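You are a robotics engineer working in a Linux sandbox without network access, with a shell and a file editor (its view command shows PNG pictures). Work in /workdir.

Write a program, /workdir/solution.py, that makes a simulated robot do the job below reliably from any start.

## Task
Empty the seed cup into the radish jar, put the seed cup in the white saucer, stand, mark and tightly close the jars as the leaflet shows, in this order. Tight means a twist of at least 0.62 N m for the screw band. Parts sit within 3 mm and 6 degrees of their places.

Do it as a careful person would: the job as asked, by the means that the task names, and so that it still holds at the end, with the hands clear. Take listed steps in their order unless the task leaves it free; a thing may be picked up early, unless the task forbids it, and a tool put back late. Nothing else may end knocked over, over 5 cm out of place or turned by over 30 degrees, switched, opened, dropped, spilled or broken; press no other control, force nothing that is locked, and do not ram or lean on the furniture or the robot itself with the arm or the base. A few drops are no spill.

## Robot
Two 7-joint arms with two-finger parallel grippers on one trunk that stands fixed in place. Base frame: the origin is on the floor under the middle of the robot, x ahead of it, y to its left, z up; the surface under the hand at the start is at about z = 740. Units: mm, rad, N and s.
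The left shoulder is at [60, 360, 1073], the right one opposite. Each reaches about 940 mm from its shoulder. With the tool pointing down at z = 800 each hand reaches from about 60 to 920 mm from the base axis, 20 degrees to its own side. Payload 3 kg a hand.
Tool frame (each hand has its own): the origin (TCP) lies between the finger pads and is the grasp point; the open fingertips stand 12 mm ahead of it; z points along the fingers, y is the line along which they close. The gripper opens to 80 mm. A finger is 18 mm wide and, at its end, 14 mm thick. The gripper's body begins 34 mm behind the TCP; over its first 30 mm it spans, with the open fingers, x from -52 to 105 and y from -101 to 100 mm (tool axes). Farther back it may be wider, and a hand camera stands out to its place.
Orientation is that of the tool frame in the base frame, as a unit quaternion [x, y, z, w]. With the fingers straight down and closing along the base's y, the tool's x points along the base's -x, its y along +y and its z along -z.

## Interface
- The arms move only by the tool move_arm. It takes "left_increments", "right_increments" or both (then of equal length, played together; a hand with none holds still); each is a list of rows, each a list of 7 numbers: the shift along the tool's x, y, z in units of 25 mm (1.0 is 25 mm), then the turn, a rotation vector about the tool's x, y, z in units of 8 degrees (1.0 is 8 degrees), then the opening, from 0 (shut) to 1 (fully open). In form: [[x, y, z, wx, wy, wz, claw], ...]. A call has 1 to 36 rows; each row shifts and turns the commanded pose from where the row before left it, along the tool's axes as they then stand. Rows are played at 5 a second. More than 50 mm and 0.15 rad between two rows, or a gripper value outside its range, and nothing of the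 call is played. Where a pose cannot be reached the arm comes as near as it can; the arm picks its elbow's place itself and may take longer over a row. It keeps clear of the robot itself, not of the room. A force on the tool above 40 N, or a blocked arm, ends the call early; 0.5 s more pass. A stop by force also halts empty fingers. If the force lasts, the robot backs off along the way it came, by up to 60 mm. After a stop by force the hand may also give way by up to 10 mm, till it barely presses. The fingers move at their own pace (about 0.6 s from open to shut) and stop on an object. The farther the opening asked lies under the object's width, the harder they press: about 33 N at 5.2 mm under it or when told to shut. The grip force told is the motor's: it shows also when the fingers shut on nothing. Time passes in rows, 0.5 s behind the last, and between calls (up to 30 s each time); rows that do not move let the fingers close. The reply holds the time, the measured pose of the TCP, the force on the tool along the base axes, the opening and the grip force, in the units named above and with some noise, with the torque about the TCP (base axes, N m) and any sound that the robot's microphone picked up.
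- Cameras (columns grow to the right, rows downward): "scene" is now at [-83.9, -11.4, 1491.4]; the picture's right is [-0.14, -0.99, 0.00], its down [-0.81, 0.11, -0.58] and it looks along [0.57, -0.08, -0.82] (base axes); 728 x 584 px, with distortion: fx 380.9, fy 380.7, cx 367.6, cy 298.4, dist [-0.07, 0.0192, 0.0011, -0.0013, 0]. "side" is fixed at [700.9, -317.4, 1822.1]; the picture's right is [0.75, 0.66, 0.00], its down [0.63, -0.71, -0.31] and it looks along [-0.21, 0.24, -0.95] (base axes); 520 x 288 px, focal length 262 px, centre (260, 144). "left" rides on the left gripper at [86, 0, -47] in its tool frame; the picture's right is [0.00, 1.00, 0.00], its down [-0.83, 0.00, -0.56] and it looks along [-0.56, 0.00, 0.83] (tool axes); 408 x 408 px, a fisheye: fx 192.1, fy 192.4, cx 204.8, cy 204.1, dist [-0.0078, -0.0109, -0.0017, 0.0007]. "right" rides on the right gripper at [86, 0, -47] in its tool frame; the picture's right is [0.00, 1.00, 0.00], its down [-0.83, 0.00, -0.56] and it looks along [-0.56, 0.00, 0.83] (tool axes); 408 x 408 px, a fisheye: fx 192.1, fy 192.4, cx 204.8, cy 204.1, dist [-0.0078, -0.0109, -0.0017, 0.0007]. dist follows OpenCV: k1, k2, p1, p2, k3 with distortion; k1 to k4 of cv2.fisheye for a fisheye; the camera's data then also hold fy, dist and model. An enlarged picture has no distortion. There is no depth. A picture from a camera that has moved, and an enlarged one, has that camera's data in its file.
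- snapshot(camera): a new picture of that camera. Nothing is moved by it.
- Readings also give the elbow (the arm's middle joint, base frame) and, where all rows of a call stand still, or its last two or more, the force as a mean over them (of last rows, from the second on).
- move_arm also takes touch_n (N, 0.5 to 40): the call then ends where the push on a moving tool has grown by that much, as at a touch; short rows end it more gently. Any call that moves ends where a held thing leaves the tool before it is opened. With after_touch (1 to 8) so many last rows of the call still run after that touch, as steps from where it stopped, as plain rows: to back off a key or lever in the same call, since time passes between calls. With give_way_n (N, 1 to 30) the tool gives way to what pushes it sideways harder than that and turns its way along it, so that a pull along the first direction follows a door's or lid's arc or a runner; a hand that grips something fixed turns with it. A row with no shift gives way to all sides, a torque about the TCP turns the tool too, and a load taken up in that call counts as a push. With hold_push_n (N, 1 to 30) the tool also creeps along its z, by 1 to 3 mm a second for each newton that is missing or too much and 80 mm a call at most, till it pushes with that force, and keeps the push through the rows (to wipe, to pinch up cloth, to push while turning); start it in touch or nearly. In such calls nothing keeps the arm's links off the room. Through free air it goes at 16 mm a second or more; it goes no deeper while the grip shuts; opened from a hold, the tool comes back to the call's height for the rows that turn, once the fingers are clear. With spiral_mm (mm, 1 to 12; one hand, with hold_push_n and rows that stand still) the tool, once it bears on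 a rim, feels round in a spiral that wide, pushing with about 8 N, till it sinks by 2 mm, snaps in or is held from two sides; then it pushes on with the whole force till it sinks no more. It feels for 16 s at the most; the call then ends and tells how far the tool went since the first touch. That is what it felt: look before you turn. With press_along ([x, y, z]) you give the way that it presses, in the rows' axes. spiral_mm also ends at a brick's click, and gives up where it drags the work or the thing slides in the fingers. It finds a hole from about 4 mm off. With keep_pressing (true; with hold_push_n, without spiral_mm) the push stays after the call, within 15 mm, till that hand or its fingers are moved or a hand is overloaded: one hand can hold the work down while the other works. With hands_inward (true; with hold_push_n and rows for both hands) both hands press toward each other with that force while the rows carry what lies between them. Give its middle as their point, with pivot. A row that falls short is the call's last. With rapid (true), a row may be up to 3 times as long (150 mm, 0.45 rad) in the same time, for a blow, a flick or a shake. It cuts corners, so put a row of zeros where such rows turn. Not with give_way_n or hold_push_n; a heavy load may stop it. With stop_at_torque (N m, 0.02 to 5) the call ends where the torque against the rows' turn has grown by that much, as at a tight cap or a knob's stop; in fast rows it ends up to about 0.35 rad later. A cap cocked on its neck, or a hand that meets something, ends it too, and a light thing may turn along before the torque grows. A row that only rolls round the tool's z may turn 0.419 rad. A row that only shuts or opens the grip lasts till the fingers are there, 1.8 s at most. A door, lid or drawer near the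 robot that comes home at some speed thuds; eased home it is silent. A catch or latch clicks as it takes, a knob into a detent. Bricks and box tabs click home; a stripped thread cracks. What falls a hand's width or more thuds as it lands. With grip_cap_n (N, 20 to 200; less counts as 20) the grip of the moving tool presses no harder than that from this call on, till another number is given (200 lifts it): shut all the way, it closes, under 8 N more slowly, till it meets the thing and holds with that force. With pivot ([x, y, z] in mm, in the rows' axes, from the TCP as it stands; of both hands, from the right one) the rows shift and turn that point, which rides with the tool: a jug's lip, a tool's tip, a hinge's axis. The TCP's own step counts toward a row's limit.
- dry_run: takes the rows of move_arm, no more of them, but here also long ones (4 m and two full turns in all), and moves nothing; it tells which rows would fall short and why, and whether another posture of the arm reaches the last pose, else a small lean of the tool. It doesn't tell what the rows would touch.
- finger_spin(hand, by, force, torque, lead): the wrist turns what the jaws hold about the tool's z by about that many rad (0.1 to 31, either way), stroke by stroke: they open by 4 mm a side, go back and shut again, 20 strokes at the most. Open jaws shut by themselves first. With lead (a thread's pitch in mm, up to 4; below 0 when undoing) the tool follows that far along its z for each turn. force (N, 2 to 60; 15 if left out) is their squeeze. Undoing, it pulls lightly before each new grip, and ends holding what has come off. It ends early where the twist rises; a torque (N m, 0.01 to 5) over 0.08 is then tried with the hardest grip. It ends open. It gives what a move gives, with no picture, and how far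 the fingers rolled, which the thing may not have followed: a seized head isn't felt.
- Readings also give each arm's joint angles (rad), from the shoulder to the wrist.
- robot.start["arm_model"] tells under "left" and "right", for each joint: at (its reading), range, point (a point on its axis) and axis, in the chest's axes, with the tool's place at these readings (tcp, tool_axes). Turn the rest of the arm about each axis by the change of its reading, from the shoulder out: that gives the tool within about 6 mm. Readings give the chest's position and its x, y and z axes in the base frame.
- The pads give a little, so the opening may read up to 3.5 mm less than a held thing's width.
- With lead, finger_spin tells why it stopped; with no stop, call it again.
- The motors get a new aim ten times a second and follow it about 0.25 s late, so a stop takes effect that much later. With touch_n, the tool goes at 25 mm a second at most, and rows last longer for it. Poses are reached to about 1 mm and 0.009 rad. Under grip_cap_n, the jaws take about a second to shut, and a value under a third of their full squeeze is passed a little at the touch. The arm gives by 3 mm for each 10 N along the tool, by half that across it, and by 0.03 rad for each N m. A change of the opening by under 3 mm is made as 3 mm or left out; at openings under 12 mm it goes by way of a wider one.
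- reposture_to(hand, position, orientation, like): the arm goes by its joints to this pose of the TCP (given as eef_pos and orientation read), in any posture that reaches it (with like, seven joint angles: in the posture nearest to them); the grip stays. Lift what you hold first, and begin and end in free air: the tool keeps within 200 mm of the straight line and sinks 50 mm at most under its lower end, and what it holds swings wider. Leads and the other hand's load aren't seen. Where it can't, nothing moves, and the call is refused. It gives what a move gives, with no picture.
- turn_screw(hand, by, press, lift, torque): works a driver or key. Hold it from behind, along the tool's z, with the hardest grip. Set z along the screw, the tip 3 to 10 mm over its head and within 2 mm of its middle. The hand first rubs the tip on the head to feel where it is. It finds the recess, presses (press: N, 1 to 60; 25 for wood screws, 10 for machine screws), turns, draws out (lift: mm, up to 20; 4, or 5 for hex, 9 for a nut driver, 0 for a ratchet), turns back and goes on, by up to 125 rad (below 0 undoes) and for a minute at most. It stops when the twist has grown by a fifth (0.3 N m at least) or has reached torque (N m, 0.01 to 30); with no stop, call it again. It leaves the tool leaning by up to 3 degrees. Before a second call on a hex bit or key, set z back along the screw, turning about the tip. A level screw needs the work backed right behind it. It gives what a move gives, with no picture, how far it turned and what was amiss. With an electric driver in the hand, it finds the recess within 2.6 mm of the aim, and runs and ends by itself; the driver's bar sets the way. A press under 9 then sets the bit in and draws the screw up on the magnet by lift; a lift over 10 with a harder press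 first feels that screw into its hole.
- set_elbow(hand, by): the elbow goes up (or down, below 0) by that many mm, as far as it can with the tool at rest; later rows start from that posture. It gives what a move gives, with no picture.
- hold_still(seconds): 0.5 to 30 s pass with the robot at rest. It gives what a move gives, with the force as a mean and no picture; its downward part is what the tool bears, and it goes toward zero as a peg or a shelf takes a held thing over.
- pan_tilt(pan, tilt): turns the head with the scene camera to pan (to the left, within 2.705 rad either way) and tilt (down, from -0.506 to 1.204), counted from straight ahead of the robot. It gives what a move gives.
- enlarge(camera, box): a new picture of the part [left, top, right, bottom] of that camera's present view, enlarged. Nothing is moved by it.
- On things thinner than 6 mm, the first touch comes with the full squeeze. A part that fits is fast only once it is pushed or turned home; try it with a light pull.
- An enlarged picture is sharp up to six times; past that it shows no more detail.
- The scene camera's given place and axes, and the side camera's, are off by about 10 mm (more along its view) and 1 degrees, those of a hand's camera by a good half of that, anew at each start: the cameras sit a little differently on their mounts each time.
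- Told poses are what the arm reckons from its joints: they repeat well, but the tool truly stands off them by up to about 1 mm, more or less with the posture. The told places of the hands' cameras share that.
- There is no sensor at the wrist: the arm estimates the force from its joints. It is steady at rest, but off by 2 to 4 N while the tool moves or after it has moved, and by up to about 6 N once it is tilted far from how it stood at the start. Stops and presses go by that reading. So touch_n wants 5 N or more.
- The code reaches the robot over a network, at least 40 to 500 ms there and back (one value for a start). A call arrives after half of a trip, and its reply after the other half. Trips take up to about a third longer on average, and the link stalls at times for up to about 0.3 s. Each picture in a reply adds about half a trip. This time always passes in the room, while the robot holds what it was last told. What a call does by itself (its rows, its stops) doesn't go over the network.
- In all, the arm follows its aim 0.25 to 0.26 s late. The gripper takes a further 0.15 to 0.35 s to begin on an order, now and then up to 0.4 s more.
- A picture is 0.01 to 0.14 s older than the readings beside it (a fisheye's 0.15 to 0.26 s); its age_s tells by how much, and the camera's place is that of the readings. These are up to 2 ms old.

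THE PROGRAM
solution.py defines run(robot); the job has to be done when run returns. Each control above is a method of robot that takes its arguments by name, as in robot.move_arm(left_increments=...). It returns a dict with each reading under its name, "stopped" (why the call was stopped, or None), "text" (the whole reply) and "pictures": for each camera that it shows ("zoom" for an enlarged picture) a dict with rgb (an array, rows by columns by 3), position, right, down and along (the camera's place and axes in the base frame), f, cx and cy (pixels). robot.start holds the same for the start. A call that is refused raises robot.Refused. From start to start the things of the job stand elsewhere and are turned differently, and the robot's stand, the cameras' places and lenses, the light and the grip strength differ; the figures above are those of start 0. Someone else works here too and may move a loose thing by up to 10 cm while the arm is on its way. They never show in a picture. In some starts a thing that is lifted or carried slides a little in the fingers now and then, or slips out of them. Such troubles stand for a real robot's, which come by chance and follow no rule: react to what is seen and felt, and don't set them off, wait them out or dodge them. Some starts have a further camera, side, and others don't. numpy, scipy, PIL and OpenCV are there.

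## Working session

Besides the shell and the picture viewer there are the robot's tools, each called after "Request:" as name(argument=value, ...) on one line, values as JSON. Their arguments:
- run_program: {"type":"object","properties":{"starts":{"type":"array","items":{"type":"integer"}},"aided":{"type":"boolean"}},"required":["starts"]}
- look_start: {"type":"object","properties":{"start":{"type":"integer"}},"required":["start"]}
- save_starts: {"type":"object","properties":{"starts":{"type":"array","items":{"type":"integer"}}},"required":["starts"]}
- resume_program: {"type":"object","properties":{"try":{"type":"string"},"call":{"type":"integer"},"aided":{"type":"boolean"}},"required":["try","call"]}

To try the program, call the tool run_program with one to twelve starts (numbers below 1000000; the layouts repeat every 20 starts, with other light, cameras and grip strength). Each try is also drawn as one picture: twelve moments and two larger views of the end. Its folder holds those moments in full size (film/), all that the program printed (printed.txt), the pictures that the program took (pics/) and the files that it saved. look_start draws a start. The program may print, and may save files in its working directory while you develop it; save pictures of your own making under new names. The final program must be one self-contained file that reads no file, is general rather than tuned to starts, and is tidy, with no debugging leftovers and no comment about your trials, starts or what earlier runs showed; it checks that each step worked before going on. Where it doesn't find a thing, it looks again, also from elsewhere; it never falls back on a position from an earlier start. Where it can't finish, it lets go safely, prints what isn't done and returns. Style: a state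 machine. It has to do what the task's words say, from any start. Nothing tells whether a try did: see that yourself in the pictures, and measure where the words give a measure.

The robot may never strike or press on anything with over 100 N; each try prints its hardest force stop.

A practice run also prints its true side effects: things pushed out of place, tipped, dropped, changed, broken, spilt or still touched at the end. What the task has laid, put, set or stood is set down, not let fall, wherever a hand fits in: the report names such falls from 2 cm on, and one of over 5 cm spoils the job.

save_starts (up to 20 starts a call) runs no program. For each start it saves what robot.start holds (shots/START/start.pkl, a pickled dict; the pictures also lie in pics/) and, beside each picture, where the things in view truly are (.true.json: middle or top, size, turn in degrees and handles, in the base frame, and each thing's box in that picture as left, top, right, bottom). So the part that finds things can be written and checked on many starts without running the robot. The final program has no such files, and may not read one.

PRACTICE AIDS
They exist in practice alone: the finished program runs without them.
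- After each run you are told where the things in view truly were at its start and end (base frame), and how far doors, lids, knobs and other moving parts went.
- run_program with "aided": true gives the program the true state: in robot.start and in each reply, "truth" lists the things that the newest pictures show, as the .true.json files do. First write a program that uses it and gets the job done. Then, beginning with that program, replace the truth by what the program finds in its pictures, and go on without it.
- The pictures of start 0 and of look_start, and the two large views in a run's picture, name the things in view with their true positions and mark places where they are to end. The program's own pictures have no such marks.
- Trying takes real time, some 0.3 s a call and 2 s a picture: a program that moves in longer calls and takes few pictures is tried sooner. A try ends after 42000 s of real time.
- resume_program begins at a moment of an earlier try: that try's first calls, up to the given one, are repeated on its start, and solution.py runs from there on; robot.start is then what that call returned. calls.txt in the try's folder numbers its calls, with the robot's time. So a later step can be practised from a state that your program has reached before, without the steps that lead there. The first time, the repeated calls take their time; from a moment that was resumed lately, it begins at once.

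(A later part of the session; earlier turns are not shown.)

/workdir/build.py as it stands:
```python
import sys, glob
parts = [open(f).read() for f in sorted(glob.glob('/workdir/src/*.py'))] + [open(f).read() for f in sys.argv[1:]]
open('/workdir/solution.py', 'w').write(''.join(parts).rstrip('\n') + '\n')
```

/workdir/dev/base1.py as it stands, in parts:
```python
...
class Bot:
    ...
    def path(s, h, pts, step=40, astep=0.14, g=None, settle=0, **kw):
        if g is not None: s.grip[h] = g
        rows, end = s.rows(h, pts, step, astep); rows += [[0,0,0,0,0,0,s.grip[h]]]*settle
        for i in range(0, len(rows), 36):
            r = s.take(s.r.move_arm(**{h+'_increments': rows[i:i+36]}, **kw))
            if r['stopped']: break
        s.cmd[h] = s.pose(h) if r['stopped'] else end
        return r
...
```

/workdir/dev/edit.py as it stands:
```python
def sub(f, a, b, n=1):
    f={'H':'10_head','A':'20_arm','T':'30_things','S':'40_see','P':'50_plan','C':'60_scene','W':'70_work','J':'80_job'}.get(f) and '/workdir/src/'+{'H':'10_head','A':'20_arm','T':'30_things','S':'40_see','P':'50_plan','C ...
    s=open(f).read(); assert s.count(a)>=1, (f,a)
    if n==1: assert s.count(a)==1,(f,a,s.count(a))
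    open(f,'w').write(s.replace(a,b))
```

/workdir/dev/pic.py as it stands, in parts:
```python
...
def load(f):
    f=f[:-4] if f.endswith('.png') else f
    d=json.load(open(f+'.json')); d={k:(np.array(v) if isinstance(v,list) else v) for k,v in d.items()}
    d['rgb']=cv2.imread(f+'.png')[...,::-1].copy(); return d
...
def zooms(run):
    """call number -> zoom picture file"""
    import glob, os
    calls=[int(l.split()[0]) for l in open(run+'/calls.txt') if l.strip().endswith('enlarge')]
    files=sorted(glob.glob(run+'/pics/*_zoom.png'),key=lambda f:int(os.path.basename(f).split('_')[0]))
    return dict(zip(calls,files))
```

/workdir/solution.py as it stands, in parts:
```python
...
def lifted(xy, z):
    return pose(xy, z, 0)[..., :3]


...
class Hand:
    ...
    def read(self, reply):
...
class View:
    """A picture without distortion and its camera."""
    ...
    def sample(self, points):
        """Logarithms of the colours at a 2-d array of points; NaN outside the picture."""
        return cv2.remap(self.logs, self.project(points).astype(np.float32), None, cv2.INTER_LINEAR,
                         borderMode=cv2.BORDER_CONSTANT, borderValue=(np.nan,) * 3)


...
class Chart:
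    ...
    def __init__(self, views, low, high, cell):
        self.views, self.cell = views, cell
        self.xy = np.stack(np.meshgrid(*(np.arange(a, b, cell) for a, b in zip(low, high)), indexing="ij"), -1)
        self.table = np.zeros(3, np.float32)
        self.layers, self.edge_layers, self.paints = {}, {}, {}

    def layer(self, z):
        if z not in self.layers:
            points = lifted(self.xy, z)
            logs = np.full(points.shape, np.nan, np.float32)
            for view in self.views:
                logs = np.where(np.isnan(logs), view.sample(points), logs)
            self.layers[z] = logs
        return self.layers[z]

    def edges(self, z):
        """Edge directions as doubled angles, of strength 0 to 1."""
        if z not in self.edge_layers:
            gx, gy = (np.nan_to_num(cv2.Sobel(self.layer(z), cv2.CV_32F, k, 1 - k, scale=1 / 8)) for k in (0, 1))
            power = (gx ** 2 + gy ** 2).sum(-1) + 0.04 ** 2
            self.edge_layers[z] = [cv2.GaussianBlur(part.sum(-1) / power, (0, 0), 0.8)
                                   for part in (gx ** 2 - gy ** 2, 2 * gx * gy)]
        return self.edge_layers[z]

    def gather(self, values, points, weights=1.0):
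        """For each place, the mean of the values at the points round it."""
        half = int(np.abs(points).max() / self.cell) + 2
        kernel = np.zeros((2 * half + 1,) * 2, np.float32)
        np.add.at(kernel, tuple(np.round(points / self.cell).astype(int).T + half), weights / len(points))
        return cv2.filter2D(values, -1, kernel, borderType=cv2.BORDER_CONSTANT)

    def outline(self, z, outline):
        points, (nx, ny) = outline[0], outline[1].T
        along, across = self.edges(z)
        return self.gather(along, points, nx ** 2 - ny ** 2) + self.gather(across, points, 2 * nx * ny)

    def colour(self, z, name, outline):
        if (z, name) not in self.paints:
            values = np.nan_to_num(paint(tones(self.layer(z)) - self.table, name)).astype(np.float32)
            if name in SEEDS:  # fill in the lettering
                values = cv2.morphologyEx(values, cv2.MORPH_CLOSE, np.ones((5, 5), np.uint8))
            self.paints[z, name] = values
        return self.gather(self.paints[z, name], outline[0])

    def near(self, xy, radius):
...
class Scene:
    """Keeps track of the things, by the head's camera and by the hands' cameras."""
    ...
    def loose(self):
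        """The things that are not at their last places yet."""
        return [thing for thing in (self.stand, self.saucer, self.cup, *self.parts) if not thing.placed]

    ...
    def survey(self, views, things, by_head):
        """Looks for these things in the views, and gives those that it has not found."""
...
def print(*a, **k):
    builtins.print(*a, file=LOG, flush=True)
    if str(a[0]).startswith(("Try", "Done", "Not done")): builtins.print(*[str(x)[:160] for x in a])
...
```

Request:
run_program(starts=[317,318,320,321,322,323,324,325,326,327,328,329])

```text
start 317: the program ran to its end; ended at 1755 s after 915 calls; force stops 0; side effects: none; picture: runs/070_start317/film.png
truly, at the start (base frame, mm): seed cup middle [505.0, 43.0, 757.0], turned -5.0 degrees; radish jar middle [558.0, 152.0, 792.0], turned 162.0 degrees; cup saucer top [621.0, 414.0, 750.0], turned -177.0 degrees; wooden jar stand middle [712.0, 35.0, 757.0], turned -94.0 degrees; radish marker middle [760.0, -377.0, 770.0], turned -85.0 degrees; sprouting screen middle [537.0, -216.0, 752.0], turned 35.0 degrees; mung jar middle [715.0, 433.0, 798.0], turned -90.0 degrees; mung marker middle [745.0, -217.0, 770.0], turned -85.0 degrees; sprouting screen middle [526.0, -311.0, 752.0], turned 50.0 degrees; lentil jar middle [732.0, 296.0, 798.0], turned 128.0 degrees; lentil marker middle [752.0, -297.0, 770.0], turned -85.0 degrees; sprouting screen middle [562.0, -404.0, 752.0], turned -85.0 degrees; screw band middle [639.0, -219.0, 756.0], turned 95.0 degrees; screw band middle [648.0, -307.0, 756.0], turned 95.0 degrees; screw band middle [656.0, -395.0, 756.0], turned 95.0 degrees
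truly, at the end (base frame, mm): seed cup middle [621.0, 413.0, 767.0], turned -66.0 degrees; radish jar middle [680.0, 103.0, 804.0], turned -57.0 degrees; cup saucer top [621.0, 414.0, 750.0], turned -177.0 degrees; wooden jar stand middle [680.0, 15.0, 757.0], turned -82.0 degrees; radish marker middle [626.0, 95.0, 776.0], turned -82.0 degrees; sprouting screen middle [680.0, 102.0, 857.0], turned -111.0 degrees; mung jar middle [695.0, 16.0, 804.0], turned 59.0 degrees; mung marker middle [638.0, 9.0, 776.0], turned -82.0 degrees; sprouting screen middle [694.0, 17.0, 857.0], turned 153.0 degrees; lentil jar middle [706.0, -70.0, 804.0], turned -39.0 degrees; lentil marker middle [650.0, -76.0, 776.0], turned -82.0 degrees; sprouting screen middle [706.0, -70.0, 857.0], turned 29.0 degrees; screw band middle [680.0, 103.0, 856.0], turned -123.0 degrees; screw band middle [695.0, 16.0, 856.0], turned -47.0 degrees; screw band middle [706.0, -70.0, 856.0], turned -145.0 degrees; white saucer middle [621.0, 414.0, 753.0], turned -177.0 degrees
Trying to stand the lentil jar: the left hand was stopped in row 6 (left hand): the held thing left the tool; the commanded pose is now the measured one
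Trying to stand the lentil jar: no jar is seen where it was
Trying to put a band on the lentil jar: the right hand was stopped in row 7 (right hand): the held thing left the tool; the commanded pose is now the measured o
Done.

start 318: the program ran to its end; ended at 1545 s after 774 calls; force stops 0; side effects: none; picture: runs/070_start318/film.png
truly, at the start (base frame, mm): seed cup middle [621.0, 259.0, 763.0], turned -12.0 degrees; radish jar middle [603.0, 129.0, 792.0], turned 96.0 degrees; cup saucer top [687.0, 367.0, 750.0], turned 48.0 degrees; wooden jar stand middle [728.0, 39.0, 757.0], turned -91.0 degrees; radish marker middle [845.0, -345.0, 770.0], turned -90.0 degrees; sprouting screen middle [645.0, -177.0, 752.0], turned -90.0 degrees; mung jar middle [834.0, 378.0, 798.0], turned -55.0 degrees; mung marker middle [845.0, -185.0, 770.0], turned -90.0 degrees; sprouting screen middle [645.0, -265.0, 752.0], turned -90.0 degrees; lentil jar middle [815.0, 257.0, 798.0], turned -90.0 degrees; lentil marker middle [845.0, -265.0, 770.0], turned -90.0 degrees; sprouting screen middle [634.0, -349.0, 752.0], turned -180.0 degrees; screw band middle [764.0, -168.0, 756.0], turned 21.0 degrees; screw band middle [736.0, -246.0, 756.0], turned 89.0 degrees; screw band middle [766.0, -347.0, 756.0], turned -71.0 degrees
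truly, at the end (base frame, mm): seed cup middle [687.0, 367.0, 767.0], turned 124.0 degrees; radish jar middle [677.0, 118.0, 804.0], turned -111.0 degrees; cup saucer top [687.0, 367.0, 750.0], turned 49.0 degrees; wooden jar stand middle [686.0, 30.0, 757.0], turned -75.0 degrees; radish marker middle [623.0, 102.0, 776.0], turned -75.0 degrees; sprouting screen middle [700.0, 33.0, 857.0], turned 73.0 degrees; mung jar middle [700.0, 33.0, 804.0], turned 61.0 degrees; mung marker middle [645.0, 20.0, 776.0], turned -75.0 degrees; sprouting screen middle [677.0, 117.0, 857.0], turned -178.0 degrees; lentil jar middle [722.0, -50.0, 804.0], turned 22.0 degrees; lentil marker middle [668.0, -64.0, 776.0], turned -75.0 degrees; sprouting screen middle [721.0, -50.0, 857.0], turned -48.0 degrees; screw band middle [700.0, 33.0, 856.0], turned -169.0 degrees; screw band middle [677.0, 118.0, 856.0], turned -40.0 degrees; screw band middle [722.0, -50.0, 856.0], turned 44.0 degrees; white saucer middle [687.0, 367.0, 753.0], turned 49.0 degrees
Done.

start 320: the simulator could not run this start; take another

start 321: the simulator could not run this start; take another

start 322: the program ran to its end; ended at 1728 s after 884 calls; force stops 0; side effects: none; picture: runs/070_start322/film.png
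truly, at the start (base frame, mm): seed cup middle [563.0, 225.0, 763.0], turned 104.0 degrees; radish jar middle [730.0, 297.0, 798.0], turned 36.0 degrees; cup saucer top [602.0, 336.0, 750.0], turned -88.0 degrees; wooden jar stand middle [617.0, 8.0, 757.0], turned -89.0 degrees; radish marker middle [791.0, -426.0, 770.0], turned -91.0 degrees; sprouting screen middle [573.0, -245.0, 752.0], turned 70.0 degrees; mung jar middle [765.0, 383.0, 798.0], turned -90.0 degrees; mung marker middle [794.0, -266.0, 770.0], turned -91.0 degrees; sprouting screen middle [593.0, -342.0, 752.0], turned -91.0 degrees; lentil jar middle [765.0, 207.0, 798.0], turned -90.0 degrees; lentil marker middle [793.0, -346.0, 770.0], turned -91.0 degrees; sprouting screen middle [610.0, -422.0, 752.0], turned -161.0 degrees; screw band middle [656.0, -256.0, 756.0], turned 65.0 degrees; screw band middle [688.0, -344.0, 756.0], turned 89.0 degrees; screw band middle [686.0, -432.0, 756.0], turned 89.0 degrees; white saucer middle [602.0, 336.0, 753.0], turned -88.0 degrees
truly, at the end (base frame, mm): seed cup middle [602.0, 335.0, 767.0], turned 149.0 degrees; radish jar middle [642.0, 94.0, 804.0], turned -144.0 degrees; cup saucer top [602.0, 336.0, 750.0], turned -88.0 degrees; wooden jar stand middle [628.0, 8.0, 757.0], turned -89.0 degrees; radish marker middle [585.0, 93.0, 776.0], turned -88.0 degrees; sprouting screen middle [641.0, 94.0, 857.0], turned -37.0 degrees; mung jar middle [643.0, 7.0, 804.0], turned 27.0 degrees; mung marker middle [586.0, 8.0, 776.0], turned -88.0 degrees; sprouting screen middle [643.0, 7.0, 857.0], turned 36.0 degrees; lentil jar middle [644.0, -77.0, 804.0], turned -35.0 degrees; lentil marker middle [588.0, -79.0, 776.0], turned -87.0 degrees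; sprouting screen middle [645.0, -77.0, 857.0], turned -92.0 degrees; screw band middle [642.0, 94.0, 856.0], turned -101.0 degrees; screw band middle [643.0, 7.0, 856.0], turned -56.0 degrees; screw band middle [644.0, -77.0, 856.0], turned 162.0 degrees; white saucer middle [602.0, 336.0, 753.0], turned -88.0 degrees
Done.

start 323: the simulator could not run this start; take another

start 324: the simulator could not run this start; take another

start 325: the simulator could not run this start; take another

start 326: the program ran to its end; ended at 1599 s after 963 calls; force stops 0; side effects: none; picture: runs/070_start326/film.png
truly, at the start (base frame, mm): seed cup middle [529.0, 53.0, 757.0], turned 48.0 degrees; radish jar middle [579.0, 263.0, 798.0], turned -119.0 degrees; cup saucer top [584.0, 360.0, 750.0], turned -99.0 degrees; wooden jar stand middle [683.0, -16.0, 757.0], turned -93.0 degrees; radish marker middle [745.0, -395.0, 770.0], turned -90.0 degrees; sprouting screen middle [545.0, -227.0, 752.0], turned -90.0 degrees; mung jar middle [721.0, 320.0, 798.0], turned -152.0 degrees; mung marker middle [745.0, -235.0, 770.0], turned -90.0 degrees; sprouting screen middle [545.0, -315.0, 752.0], turned -90.0 degrees; lentil jar middle [681.0, 208.0, 798.0], turned 41.0 degrees; lentil marker middle [745.0, -315.0, 770.0], turned -90.0 degrees; sprouting screen middle [545.0, -403.0, 752.0], turned -90.0 degrees; screw band middle [625.0, -226.0, 756.0], turned -41.0 degrees; screw band middle [691.0, -325.0, 756.0], turned -82.0 degrees; screw band middle [688.0, -413.0, 756.0], turned 134.0 degrees; band board middle [645.0, -315.0, 754.0], turned -90.0 degrees
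truly, at the end (base frame, mm): seed cup middle [584.0, 362.0, 767.0], turned -101.0 degrees; radish jar middle [703.0, 81.0, 804.0], turned 18.0 degrees; cup saucer top [584.0, 360.0, 750.0], turned -99.0 degrees; wooden jar stand middle [683.0, -5.0, 757.0], turned -94.0 degrees; radish marker middle [647.0, 84.0, 776.0], turned -94.0 degrees; sprouting screen middle [691.0, -91.0, 857.0], turned 86.0 degrees; mung jar middle [697.0, -6.0, 804.0], turned 93.0 degrees; mung marker middle [641.0, -2.0, 776.0], turned -94.0 degrees; sprouting screen middle [696.0, -6.0, 857.0], turned 141.0 degrees; lentil jar middle [691.0, -91.0, 804.0], turned -154.0 degrees; lentil marker middle [635.0, -87.0, 776.0], turned -94.0 degrees; sprouting screen middle [704.0, 81.0, 857.0], turned 138.0 degrees; screw band middle [703.0, 81.0, 856.0], turned 154.0 degrees; screw band middle [697.0, -6.0, 856.0], turned 109.0 degrees; screw band middle [691.0, -91.0, 856.0], turned 178.0 degrees; white saucer middle [584.0, 360.0, 753.0], turned -99.0 degrees
Trying to stand the radish jar: the left hand was stopped in row 4 (left hand): the held thing left the tool; the commanded pose is now the measured one
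Trying to tighten the lentil jar: the right hand was stopped in row 6 (right hand): the held thing left the tool; the commanded pose is now the measured one
Trying to stand the lentil jar: no closed jar is seen where it was
Trying to stand the lentil jar: the right fingers are 0 mm apart, not on the lentil closed jar
Done.

start 327: the program ran to its end; ended at 1617 s after 945 calls; force stops 0; side effects: none; picture: runs/070_start327/film.png
truly, at the start (base frame, mm): seed cup middle [585.0, 193.0, 763.0], turned 42.0 degrees; radish jar middle [634.0, 290.0, 798.0], turned 161.0 degrees; cup saucer top [525.0, 350.0, 750.0], turned -90.0 degrees; wooden jar stand middle [601.0, -6.0, 757.0], turned 50.0 degrees; radish marker middle [691.0, -420.0, 770.0], turned -88.0 degrees; sprouting screen middle [467.0, -274.0, 752.0], turned -153.0 degrees; mung jar middle [665.0, 383.0, 798.0], turned -90.0 degrees; mung marker middle [685.0, -261.0, 770.0], turned -88.0 degrees; sprouting screen middle [488.0, -348.0, 752.0], turned -88.0 degrees; lentil jar middle [684.0, 200.0, 798.0], turned 100.0 degrees; lentil marker middle [688.0, -340.0, 770.0], turned -88.0 degrees; sprouting screen middle [476.0, -422.0, 752.0], turned 148.0 degrees; screw band middle [625.0, -264.0, 756.0], turned -147.0 degrees; screw band middle [583.0, -345.0, 756.0], turned 92.0 degrees; screw band middle [603.0, -434.0, 756.0], turned -174.0 degrees; band board middle [588.0, -344.0, 754.0], turned -88.0 degrees
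truly, at the end (base frame, mm): seed cup middle [525.0, 351.0, 767.0], turned 56.0 degrees; radish jar middle [533.0, -63.0, 804.0], turned -121.0 degrees; cup saucer top [525.0, 350.0, 750.0], turned -90.0 degrees; wooden jar stand middle [598.0, -5.0, 757.0], turned 50.0 degrees; radish marker middle [575.0, -99.0, 776.0], turned -130.0 degrees; sprouting screen middle [643.0, 70.0, 857.0], turned -73.0 degrees; mung jar middle [587.0, 4.0, 804.0], turned 38.0 degrees; mung marker middle [630.0, -33.0, 776.0], turned 50.0 degrees; sprouting screen middle [587.0, 5.0, 857.0], turned -7.0 degrees; lentil jar middle [643.0, 70.0, 804.0], turned 122.0 degrees; lentil marker middle [686.0, 33.0, 776.0], turned -130.0 degrees; sprouting screen middle [533.0, -64.0, 857.0], turned -135.0 degrees; screw band middle [587.0, 4.0, 856.0], turned -143.0 degrees; screw band middle [533.0, -63.0, 856.0], turned -123.0 degrees; screw band middle [643.0, 70.0, 856.0], turned -55.0 degrees; white saucer middle [525.0, 350.0, 753.0], turned -90.0 degrees
Trying to put a band on the radish jar: no band is seen where it was
Done.

start 328: the program ran to its end; ended at 1925 s after 976 calls; force stops 0; side effects: none; picture: runs/070_start328/film.png
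truly, at the start (base frame, mm): seed cup middle [590.0, 159.0, 757.0], turned -172.0 degrees; radish jar middle [820.0, 350.0, 798.0], turned -89.0 degrees; cup saucer top [665.0, 380.0, 750.0], turned -179.0 degrees; wooden jar stand middle [794.0, 59.0, 757.0], turned 6.0 degrees; radish marker middle [834.0, -377.0, 770.0], turned -96.0 degrees; sprouting screen middle [631.0, -204.0, 752.0], turned -129.0 degrees; mung jar middle [775.0, 451.0, 798.0], turned 56.0 degrees; mung marker middle [849.0, -218.0, 770.0], turned -96.0 degrees; sprouting screen middle [642.0, -278.0, 752.0], turned -96.0 degrees; lentil jar middle [600.0, 65.0, 792.0], turned 80.0 degrees; lentil marker middle [841.0, -298.0, 770.0], turned -96.0 degrees; sprouting screen middle [634.0, -366.0, 752.0], turned -96.0 degrees; screw band middle [767.0, -199.0, 756.0], turned 156.0 degrees; screw band middle [737.0, -287.0, 756.0], turned 84.0 degrees; screw band middle [728.0, -375.0, 756.0], turned 84.0 degrees
truly, at the end (base frame, mm): seed cup middle [664.0, 380.0, 767.0], turned -157.0 degrees; radish jar middle [673.0, 28.0, 804.0], turned 77.0 degrees; cup saucer top [665.0, 380.0, 750.0], turned -179.0 degrees; wooden jar stand middle [753.0, 59.0, 757.0], turned 31.0 degrees; radish marker middle [700.0, -21.0, 776.0], turned 31.0 degrees; sprouting screen middle [746.0, 72.0, 857.0], turned 89.0 degrees; mung jar middle [746.0, 72.0, 804.0], turned -146.0 degrees; mung marker middle [774.0, 23.0, 776.0], turned 30.0 degrees; sprouting screen middle [820.0, 117.0, 857.0], turned 20.0 degrees; lentil jar middle [819.0, 116.0, 804.0], turned 179.0 degrees; lentil marker middle [848.0, 67.0, 776.0], turned 31.0 degrees; sprouting screen middle [672.0, 29.0, 857.0], turned 161.0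 degrees; screw band middle [819.0, 116.0, 856.0], turned -86.0 degrees; screw band middle [673.0, 28.0, 856.0], turned -17.0 degrees; screw band middle [746.0, 72.0, 856.0], turned -138.0 degrees; white saucer middle [665.0, 380.0, 753.0], turned -179.0 degrees
Trying to put a screen on the radish jar: no screen is seen where it was
Done.

start 329: the program ran to its end; ended at 1812 s after 906 calls; force stops 0; side effects: none; picture: runs/070_start329/film.png
truly, at the start (base frame, mm): seed cup middle [539.0, 325.0, 763.0], turned 166.0 degrees; radish jar middle [497.0, 77.0, 792.0], turned -26.0 degrees; cup saucer top [561.0, 436.0, 750.0], turned -85.0 degrees; wooden jar stand middle [676.0, 48.0, 757.0], turned 95.0 degrees; radish marker middle [695.0, -345.0, 770.0], turned -90.0 degrees; sprouting screen middle [495.0, -177.0, 752.0], turned -90.0 degrees; mung jar middle [717.0, 435.0, 799.0], turned 67.0 degrees; mung marker middle [695.0, -185.0, 770.0], turned -90.0 degrees; sprouting screen middle [495.0, -265.0, 752.0], turned -90.0 degrees; lentil jar middle [654.0, 326.0, 798.0], turned 75.0 degrees; lentil marker middle [695.0, -265.0, 770.0], turned -90.0 degrees; sprouting screen middle [524.0, -343.0, 752.0], turned -94.0 degrees; screw band middle [590.0, -177.0, 756.0], turned 90.0 degrees; screw band middle [650.0, -263.0, 756.0], turned 175.0 degrees; screw band middle [645.0, -366.0, 756.0], turned 15.0 degrees; band board middle [595.0, -265.0, 754.0], turned -90.0 degrees
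truly, at the end (base frame, mm): seed cup middle [561.0, 436.0, 767.0], turned 135.0 degrees; radish jar middle [659.0, -40.0, 804.0], turned 9.0 degrees; cup saucer top [561.0, 436.0, 750.0], turned -85.0 degrees; wooden jar stand middle [664.0, 47.0, 757.0], turned 96.0 degrees; radish marker middle [714.0, -36.0, 776.0], turned -85.0 degrees; sprouting screen middle [642.0, 131.0, 857.0], turned 21.0 degrees; mung jar middle [649.0, 45.0, 804.0], turned -140.0 degrees; mung marker middle [707.0, 50.0, 776.0], turned 96.0 degrees; sprouting screen middle [658.0, -40.0, 857.0], turned -59.0 degrees; lentil jar middle [642.0, 132.0, 804.0], turned 7.0 degrees; lentil marker middle [698.0, 136.0, 776.0], turned 96.0 degrees; sprouting screen middle [649.0, 45.0, 857.0], turned 113.0 degrees; screw band middle [659.0, -40.0, 856.0], turned 125.0 degrees; screw band middle [649.0, 45.0, 856.0], turned -55.0 degrees; screw band middle [642.0, 132.0, 856.0], turned 28.0 degrees; white saucer middle [561.0, 436.0, 753.0], turned -85.0 degrees
Trying to put the mung jar back: the right hand was stopped in row 1 (right hand): the held thing left the tool; the commanded pose is now the measured one
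Done.
```

```bash
cd /workdir; ls runs | grep 070; ls runs/070_start320 2>/dev/null | head; free -g | head -2; grep -A28 "Trying to tighten the lentil" runs/070_start326/log.txt | sed -e 's/err None tilt None//' | cut -c1-150; grep -h "band took" runs/070_*/log.txt | awk '{print $6}' | sort | tr '\n' ' '; grep -h mount runs/070_*/log.txt | cut -d' ' -f5- | head -14
```

```text
070_start317
070_start318
070_start320
070_start321
070_start322
070_start323
070_start324
070_start325
070_start326
070_start327
070_start328
070_start329
log.txt
pics
printed.txt
solution.py
               total        used        free      shared  buff/cache   available
Mem:               3           0           3           0           0           3
Trying to tighten the lentil jar: the right hand was stopped in row 6 (right hand): the held thing left the tool; the commanded pose is now the measur
[810 1372s] stand the lentil jar
[813 1381s]   sight closed jar h 196 aside 1 score 0.49 [ 694.9 -116.3] moved [13.9 -4.4] dz -0.4 
Trying to stand the lentil jar: no closed jar is seen where it was
[818 1387s]   overlook left
[825 1399s]   overlook right
[835 1414s]   sight closed jar h 196 aside 0 score 0.77 [ 698.1 -121. ] moved [-15.9  21. ] dz 12.4 
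[838 1417s]   sight closed jar h 196 aside 1 score 0.64 [ 698.4 -121.5] moved [ 0.3 -0.5] dz 7.9 
[838 1417s] stand the lentil jar
[841 1420s]   sight closed jar h 196 aside 1 score 0.69 [ 698.1 -121.6] moved [-0.3 -0.1] dz -26.8 
[847 1427s]   sight closed jar h 78 aside 93 score 0.25 [ 695.3 -132.1] moved [ -2.8 -10.5] dz 3.8 
[850 1430s]   sight closed jar h 195 aside 1 score 0.71 [ 698.4 -121.6] moved [ 0.3 -0. ] dz -26.4 
Trying to stand the lentil jar: the right fingers are 0 mm apart, not on the lentil closed jar
[864 1453s] stand the lentil jar
[867 1461s]   sight closed jar h 194 aside 0 score 0.84 [691.6 -90.5] moved [-3.3 -0.4] dz 0.1 
[867 1461s] tighten the lentil jar
[870 1464s]   sight closed jar h 195 aside 1 score 0.83 [691.5 -90.5] moved [-0.1 -0. ] dz 0.2 
[876 1472s]   sight closed jar h 78 aside 93 score 0.70 [693.1 -90.7] moved [ 1.6 -0.2] dz 2.3 
[915 1520s]   twist 0.94 grip 34.0 32.8 1/2 1/2 1/2 1/2 1/2 1/2 5/6 6/8 6/8 6/8 6/8 6/8 6/7 5/7 4/6 4/6 6/8 7/10 8/10 9/11 3/6 4/7 8/9 10/10 12/12 gap
The lentil jar's band took 0.94 N m.
[921 1530s] stand the lentil jar
[924 1534s]   sight well h 289 aside 0 score 0.86 [691.9 -90.8] moved [ 2.  -0.6] dz 2.2 
[930 1550s]    landed [-0.   0.3  0.7] 
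[935 1555s]   sight closed jar h 195 aside 1 score 0.85 [691.2 -90.3] moved [-0.7  0.5] dz -0.3 
[935 1555s] put the stand back
[935 1555s] put the radish jar back
[938 1560s]   sight closed jar h 195 aside 1 score 0.86 [704.3  81.4] moved [ 0.3 -0. ] dz -0.0 
[938 1560s] put the mung jar back
[941 1563s]   sight closed jar h 194 aside 1 score 0.86 [697.3  -5.5] moved [0.3 0.1] dz -0.1 
0.80 0.84 0.84 0.88 0.89 0.89 0.92 0.92 0.92 0.93 0.94 0.95 0.96 0.96 0.97 0.97 0.97 0.98 1.00 1.01 1.05 mount [-0.33, 4.73, -3.67, -0.08, 0.12, 0.04]
mount [-4.06, 5.58, 2.76, -0.1, 0.07, 0.2]
mount [0.78, 4.6, 8.74, 0.2, -0.17, -0.1]
mount [5.02, 4.12, 12.29, -0.56, -0.15, -0.13]
mount [0.87, -1.51, 3.89, -0.37, -0.04, -0.02]
mount [-0.45, -2.11, -6.49, -0.24, -0.24, -0.08]
mount [-0.55, 0.75, -1.26, -0.04, -0.15, -0.11]
mount [-6.09, 0.44, -12.51, 0.02, 0.06, 0.15]
mount [1.43, 1.4, 2.15, 0.36, -0.03, -0.02]
mount [-3.05, 2.08, -5.78, -0.36, -0.39, -0.31]
mount [-2.35, -4.41, 8.29, -0.1, 0.39, 0.26]
mount [0.19, 3.53, 8.88, -0.55, 0.03, 0.1]
mount [-3.77, 4.06, -2.74, 0.5, -0.12, -0.14]
mount [0.93, 7.68, 4.01, 0.34, -0.15, -0.09]
```

```bash
cd /workdir; for s in 320 321 323 324 325; do echo "== $s"; ls -la --time-style=full-iso runs/070_start$s | awk '{print $5,$7,$9}' | tr '\n' ';'; echo; ls runs/070_start$s/pics | wc -l; tail -n 3 runs/070_start$s/log.txt | cut -c1-160; cat runs/070_start$s/printed.txt | tail -3 | cut -c1-200; done; ls -la --time-style=full-iso runs/070_start3{17,18,22,26,27,28,29}/log.txt | awk '{print $6,$7,$9}'; uptime
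```

```text
== 320
  ;4096 10:09:18.799524922 .;4096 10:09:16.071524791 ..;4096 10:09:26.183525275 .link;23 10:09:19.031524933 log.txt;4096 10:09:26.167416369 pics;0 10:09:15.711895989 printed.txt;105812 10:09:15.279645325 solution.py;
14
[0 0s] find the things
== 321
  ;4096 10:09:18.259524896 .;4096 10:09:16.071524791 ..;4096 10:09:25.094318190 .link;23 10:09:18.583524912 log.txt;4096 10:09:25.093329139 pics;0 10:09:15.371524758 printed.txt;105812 10:09:15.013238928 solution.py;
14
[0 0s] find the things
== 323
  ;4096 10:09:03.639524197 .;4096 10:09:16.071524791 ..;4096 10:09:10.618289069 .link;23 10:09:03.691524200 log.txt;4096 10:09:10.617761029 pics;0 10:09:02.591524147 printed.txt;105812 10:09:02.299717124 solution.py;
14
[0 0s] find the things
== 324
  ;4096 10:09:19.395524950 .;4096 10:09:16.071524791 ..;4096 10:09:27.483525337 .link;23 10:09:19.591524960 log.txt;4096 10:09:27.475799909 pics;0 10:09:16.423524808 printed.txt;105812 10:09:16.085545966 solution.py;
14
[0 0s] find the things
== 325
  ;4096 10:09:18.123524890 .;4096 10:09:16.071524791 ..;4096 10:09:25.807525257 .link;23 10:09:18.363524901 log.txt;4096 10:09:25.806120991 pics;0 10:09:15.487524764 printed.txt;105812 10:09:15.117618794 solution.py;
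14
[0 0s] find the things
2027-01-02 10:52:32.979648940 runs/070_start317/log.txt
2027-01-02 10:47:47.323635284 runs/070_start318/log.txt
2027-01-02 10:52:46.807649601 runs/070_start322/log.txt
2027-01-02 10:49:51.735641231 runs/070_start326/log.txt
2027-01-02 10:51:20.775645488 runs/070_start327/log.txt
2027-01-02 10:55:22.871657062 runs/070_start328/log.txt
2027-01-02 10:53:27.991651570 runs/070_start329/log.txt
 21:23:49 up 1 day,  2:42,  0 users,  load average: 0.00, 0.00, 0.00
```

```bash
cd /workdir; dmesg 2>/dev/null | grep -i -E "oom|killed" | tail -8 | cut -c1-220; free -m | head -2; python3 build.py; cat > /tmp/t.py <<'EOF'
import sys,resource,time; sys.path.insert(0,'/workdir'); sys.path.insert(0,'/workdir/dev')
from solution import *; from pic import *
rss=lambda: resource.getrusage(resource.RUSAGE_SELF).ru_maxrss//1024
print('import',rss())
z=zooms('runs/070_start317'); ks=sorted(z)[:2]
views=[View(load(z[k])) for k in ks]; print('views',rss(),views[0].logs.shape)
sc=Scene(None); t=time.time(); 
import solution as S
charts=[]
class Sv(Survey):
    def __init__(s,v): super().__init__(v); charts.append(s)
S.Survey=Sv
print([str(m) for m in sc.survey(views,sc.fixtures+sc.loose(),True)]); print('survey',rss(),time.time()-t)
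c=charts[0]; print(len(c.layers),len(c.edge_layers),len(c.paints),c.xy.shape,[v.dtype for v in c.layers.values()][0],next(iter(c.edge_layers.values()))[0].dtype)
EOF
python3 /tmp/t.py
```

```text
               total        used        free      shared  buff/cache   available
Mem:            3984         290        3775          13          85        3694
import 91
views 109 (581, 728, 3)
[]
survey 487 15.608057022094727
63 30 115 (355, 620, 2) float32 float32
```

```bash
cd /workdir/dev; cat > /tmp/ed.py <<'EOF'
from edit import sub
sub('S', '''        self.layers, self.edge_layers, self.paints = {}, {}, {}

    def layer(self, z):
        if z not in self.layers:
            points = lifted(self.xy, z)
            logs = np.full(points.shape, np.nan, np.float32)
            for view in self.views:
                logs = np.where(np.isnan(logs), view.sample(points), logs)
            self.layers[z] = logs
        return self.layers[z]
''', '''        self.edge_layers, self.paints = {}, {}

    def layer(self, z):
        points = lifted(self.xy, z)
        logs = np.full(points.shape, np.nan, np.float32)
        for view in self.views:
            logs = np.where(np.isnan(logs), view.sample(points), logs)
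        return logs
''')
sub('S', '''            gx, gy = (np.nan_to_num(cv2.Sobel(self.layer(z), cv2.CV_32F, k, 1 - k, scale=1 / 8)) for k in (0, 1))
''', '''            logs = self.layer(z)
            gx, gy = (np.nan_to_num(cv2.Sobel(logs, cv2.CV_32F, k, 1 - k, scale=1 / 8)) for k in (0, 1))
''')
sub('S', '''            self.paints[z, name] = values
        return self.gather(self.paints[z, name], outline[0])
''', '''            self.paints[z, name] = np.round(255 * values).astype(np.uint8)
        return self.gather(self.paints[z, name], outline[0], 1 / 255)
''')
sub('S', '''cv2.filter2D(values, -1, kernel, borderType=cv2.BORDER_CONSTANT)''', '''cv2.filter2D(values, cv2.CV_32F, kernel, borderType=cv2.BORDER_CONSTANT)''')
EOF
cat edit.py | head -8; PYTHONPATH=/workdir/dev python3 /tmp/ed.py; cd ..; cp solution.py /tmp/old_sol.py; python3 build.py; cat > /tmp/t.py <<'EOF'
import sys,resource,time,importlib; sys.path.insert(0,'/workdir'); sys.path.insert(0,'/workdir/dev'); sys.path.insert(0,'/tmp')
S=importlib.import_module(sys.argv[1]); from pic import *
rss=lambda: resource.getrusage(resource.RUSAGE_SELF).ru_maxrss//1024
for run in ('317','328'):
    z=zooms('runs/070_start'+run); ks=sorted(z)[:2]
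    views=[S.View(load(z[k])) for k in ks]
    sc=S.Scene(None); t=time.time(); sc.survey(views,sc.fixtures+sc.loose(),True); print('survey',rss(),round(time.time()-t), sum((k+1)*(t.xy.sum()+t.turn) for k,t in enumerate(sc.known)))
EOF
python3 /tmp/t.py solution; python3 /tmp/t.py old_sol
```

```text
def sub(f, a, b, n=1):
    f={'H':'10_head','A':'20_arm','T':'30_things','S':'40_see','P':'50_plan','C':'60_scene','W':'70_work','J':'80_job'}.get(f) and '/workdir/src/'+{'H':'10_head','A':'20_arm','T':'30_things','S':'40_see','P':'50_plan','C':'60_scene','W':'70_work','J':'80_job'}[f]+'.py' or f
    s=open(f).read(); assert s.count(a)>=1, (f,a)
    if n==1: assert s.count(a)==1,(f,a,s.count(a))
    open(f,'w').write(s.replace(a,b))
survey 234 17 79830.0
survey 234 17 94954.0
survey 487 16 79830.0
survey 487 16 94930.0
```

```bash
cd /workdir; python3 -m pyflakes solution.py 2>&1 | head; awk 'length>125 {print FILENAME": "FNR": "length}' src/*.py; python3 - <<'EOF'
import ast,re
s=open('solution.py').read(); t=ast.parse(s)
names=set()
for n in ast.walk(t):
    if isinstance(n,(ast.FunctionDef,ast.ClassDef)): names.add(n.name)
    if isinstance(n,ast.Attribute) and isinstance(n.ctx,ast.Store): names.add(n.attr)
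    if isinstance(n,ast.Name) and isinstance(n.ctx,ast.Store): names.add(n.id)
    if isinstance(n,ast.alias): names.add(n.asname or n.name)
    if isinstance(n,ast.arg): names.add(n.arg)
print([n for n in names if len(re.findall(r'\b'+re.escape(n)+r'\b',s))<2])
print(len(s.split('\n')), [l for l in s.split('\n') if 'print(' in l])
EOF
```

```text
python3.13: No module named pyflakes
src/40_see.py: 183: 126
src/50_plan.py: 21: 131
src/80_job.py: 307: 126
src/80_job.py: 580: 130
src/80_job.py: 594: 135
['force', '__str__']
1994 ['                print(f"Trying to {state.name}: {trouble}")', '            print("Not done: " + "; ".join(state.name for state in self.due()))', '            print("Done.")', '        print(f"The {seed} jar\'s band took {twist:.2f} N m.")', '                print(f"Trying to let go: {trouble}")']
```

```bash
cd /workdir && wc -l src/*.py solution.py && awk 'length>125 {print FILENAME":"FNR": "length}' src/*.py && grep -n "force" src/20_arm.py dev/log.py | head -30
```

```text
    91 src/10_head.py
   203 src/20_arm.py
   154 src/30_things.py
   227 src/40_see.py
    80 src/50_plan.py
   177 src/60_scene.py
   378 src/70_work.py
   683 src/80_job.py
  1993 solution.py
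  3986 total
src/40_see.py:183: 126
src/50_plan.py:21: 131
src/80_job.py:307: 126
src/80_job.py:580: 130
src/80_job.py:594: 135
src/20_arm.py:131:        self.force = np.array(reply[self.name + "_contact_force"], float)
dev/log.py:53:            self.say("  ", what, hand.held, "yaw", round(hand.goal[3]), "own", own, "dz", round(d[2], 1), "tilt", t[1], "gap", hand.gap, "grip", hand.reply[hand.name + "_finger_force"])
dev/log.py:92:        self.say("  twist", round(r, 2), "grip", top.reply["right_finger_force"], top.reply["left_finger_force"], " ".join(f"{10 * a:.0f}/{10 * b:.0f}" for a, b in seq), "gap", min(gaps), hold.gap, "F", top.force)
```

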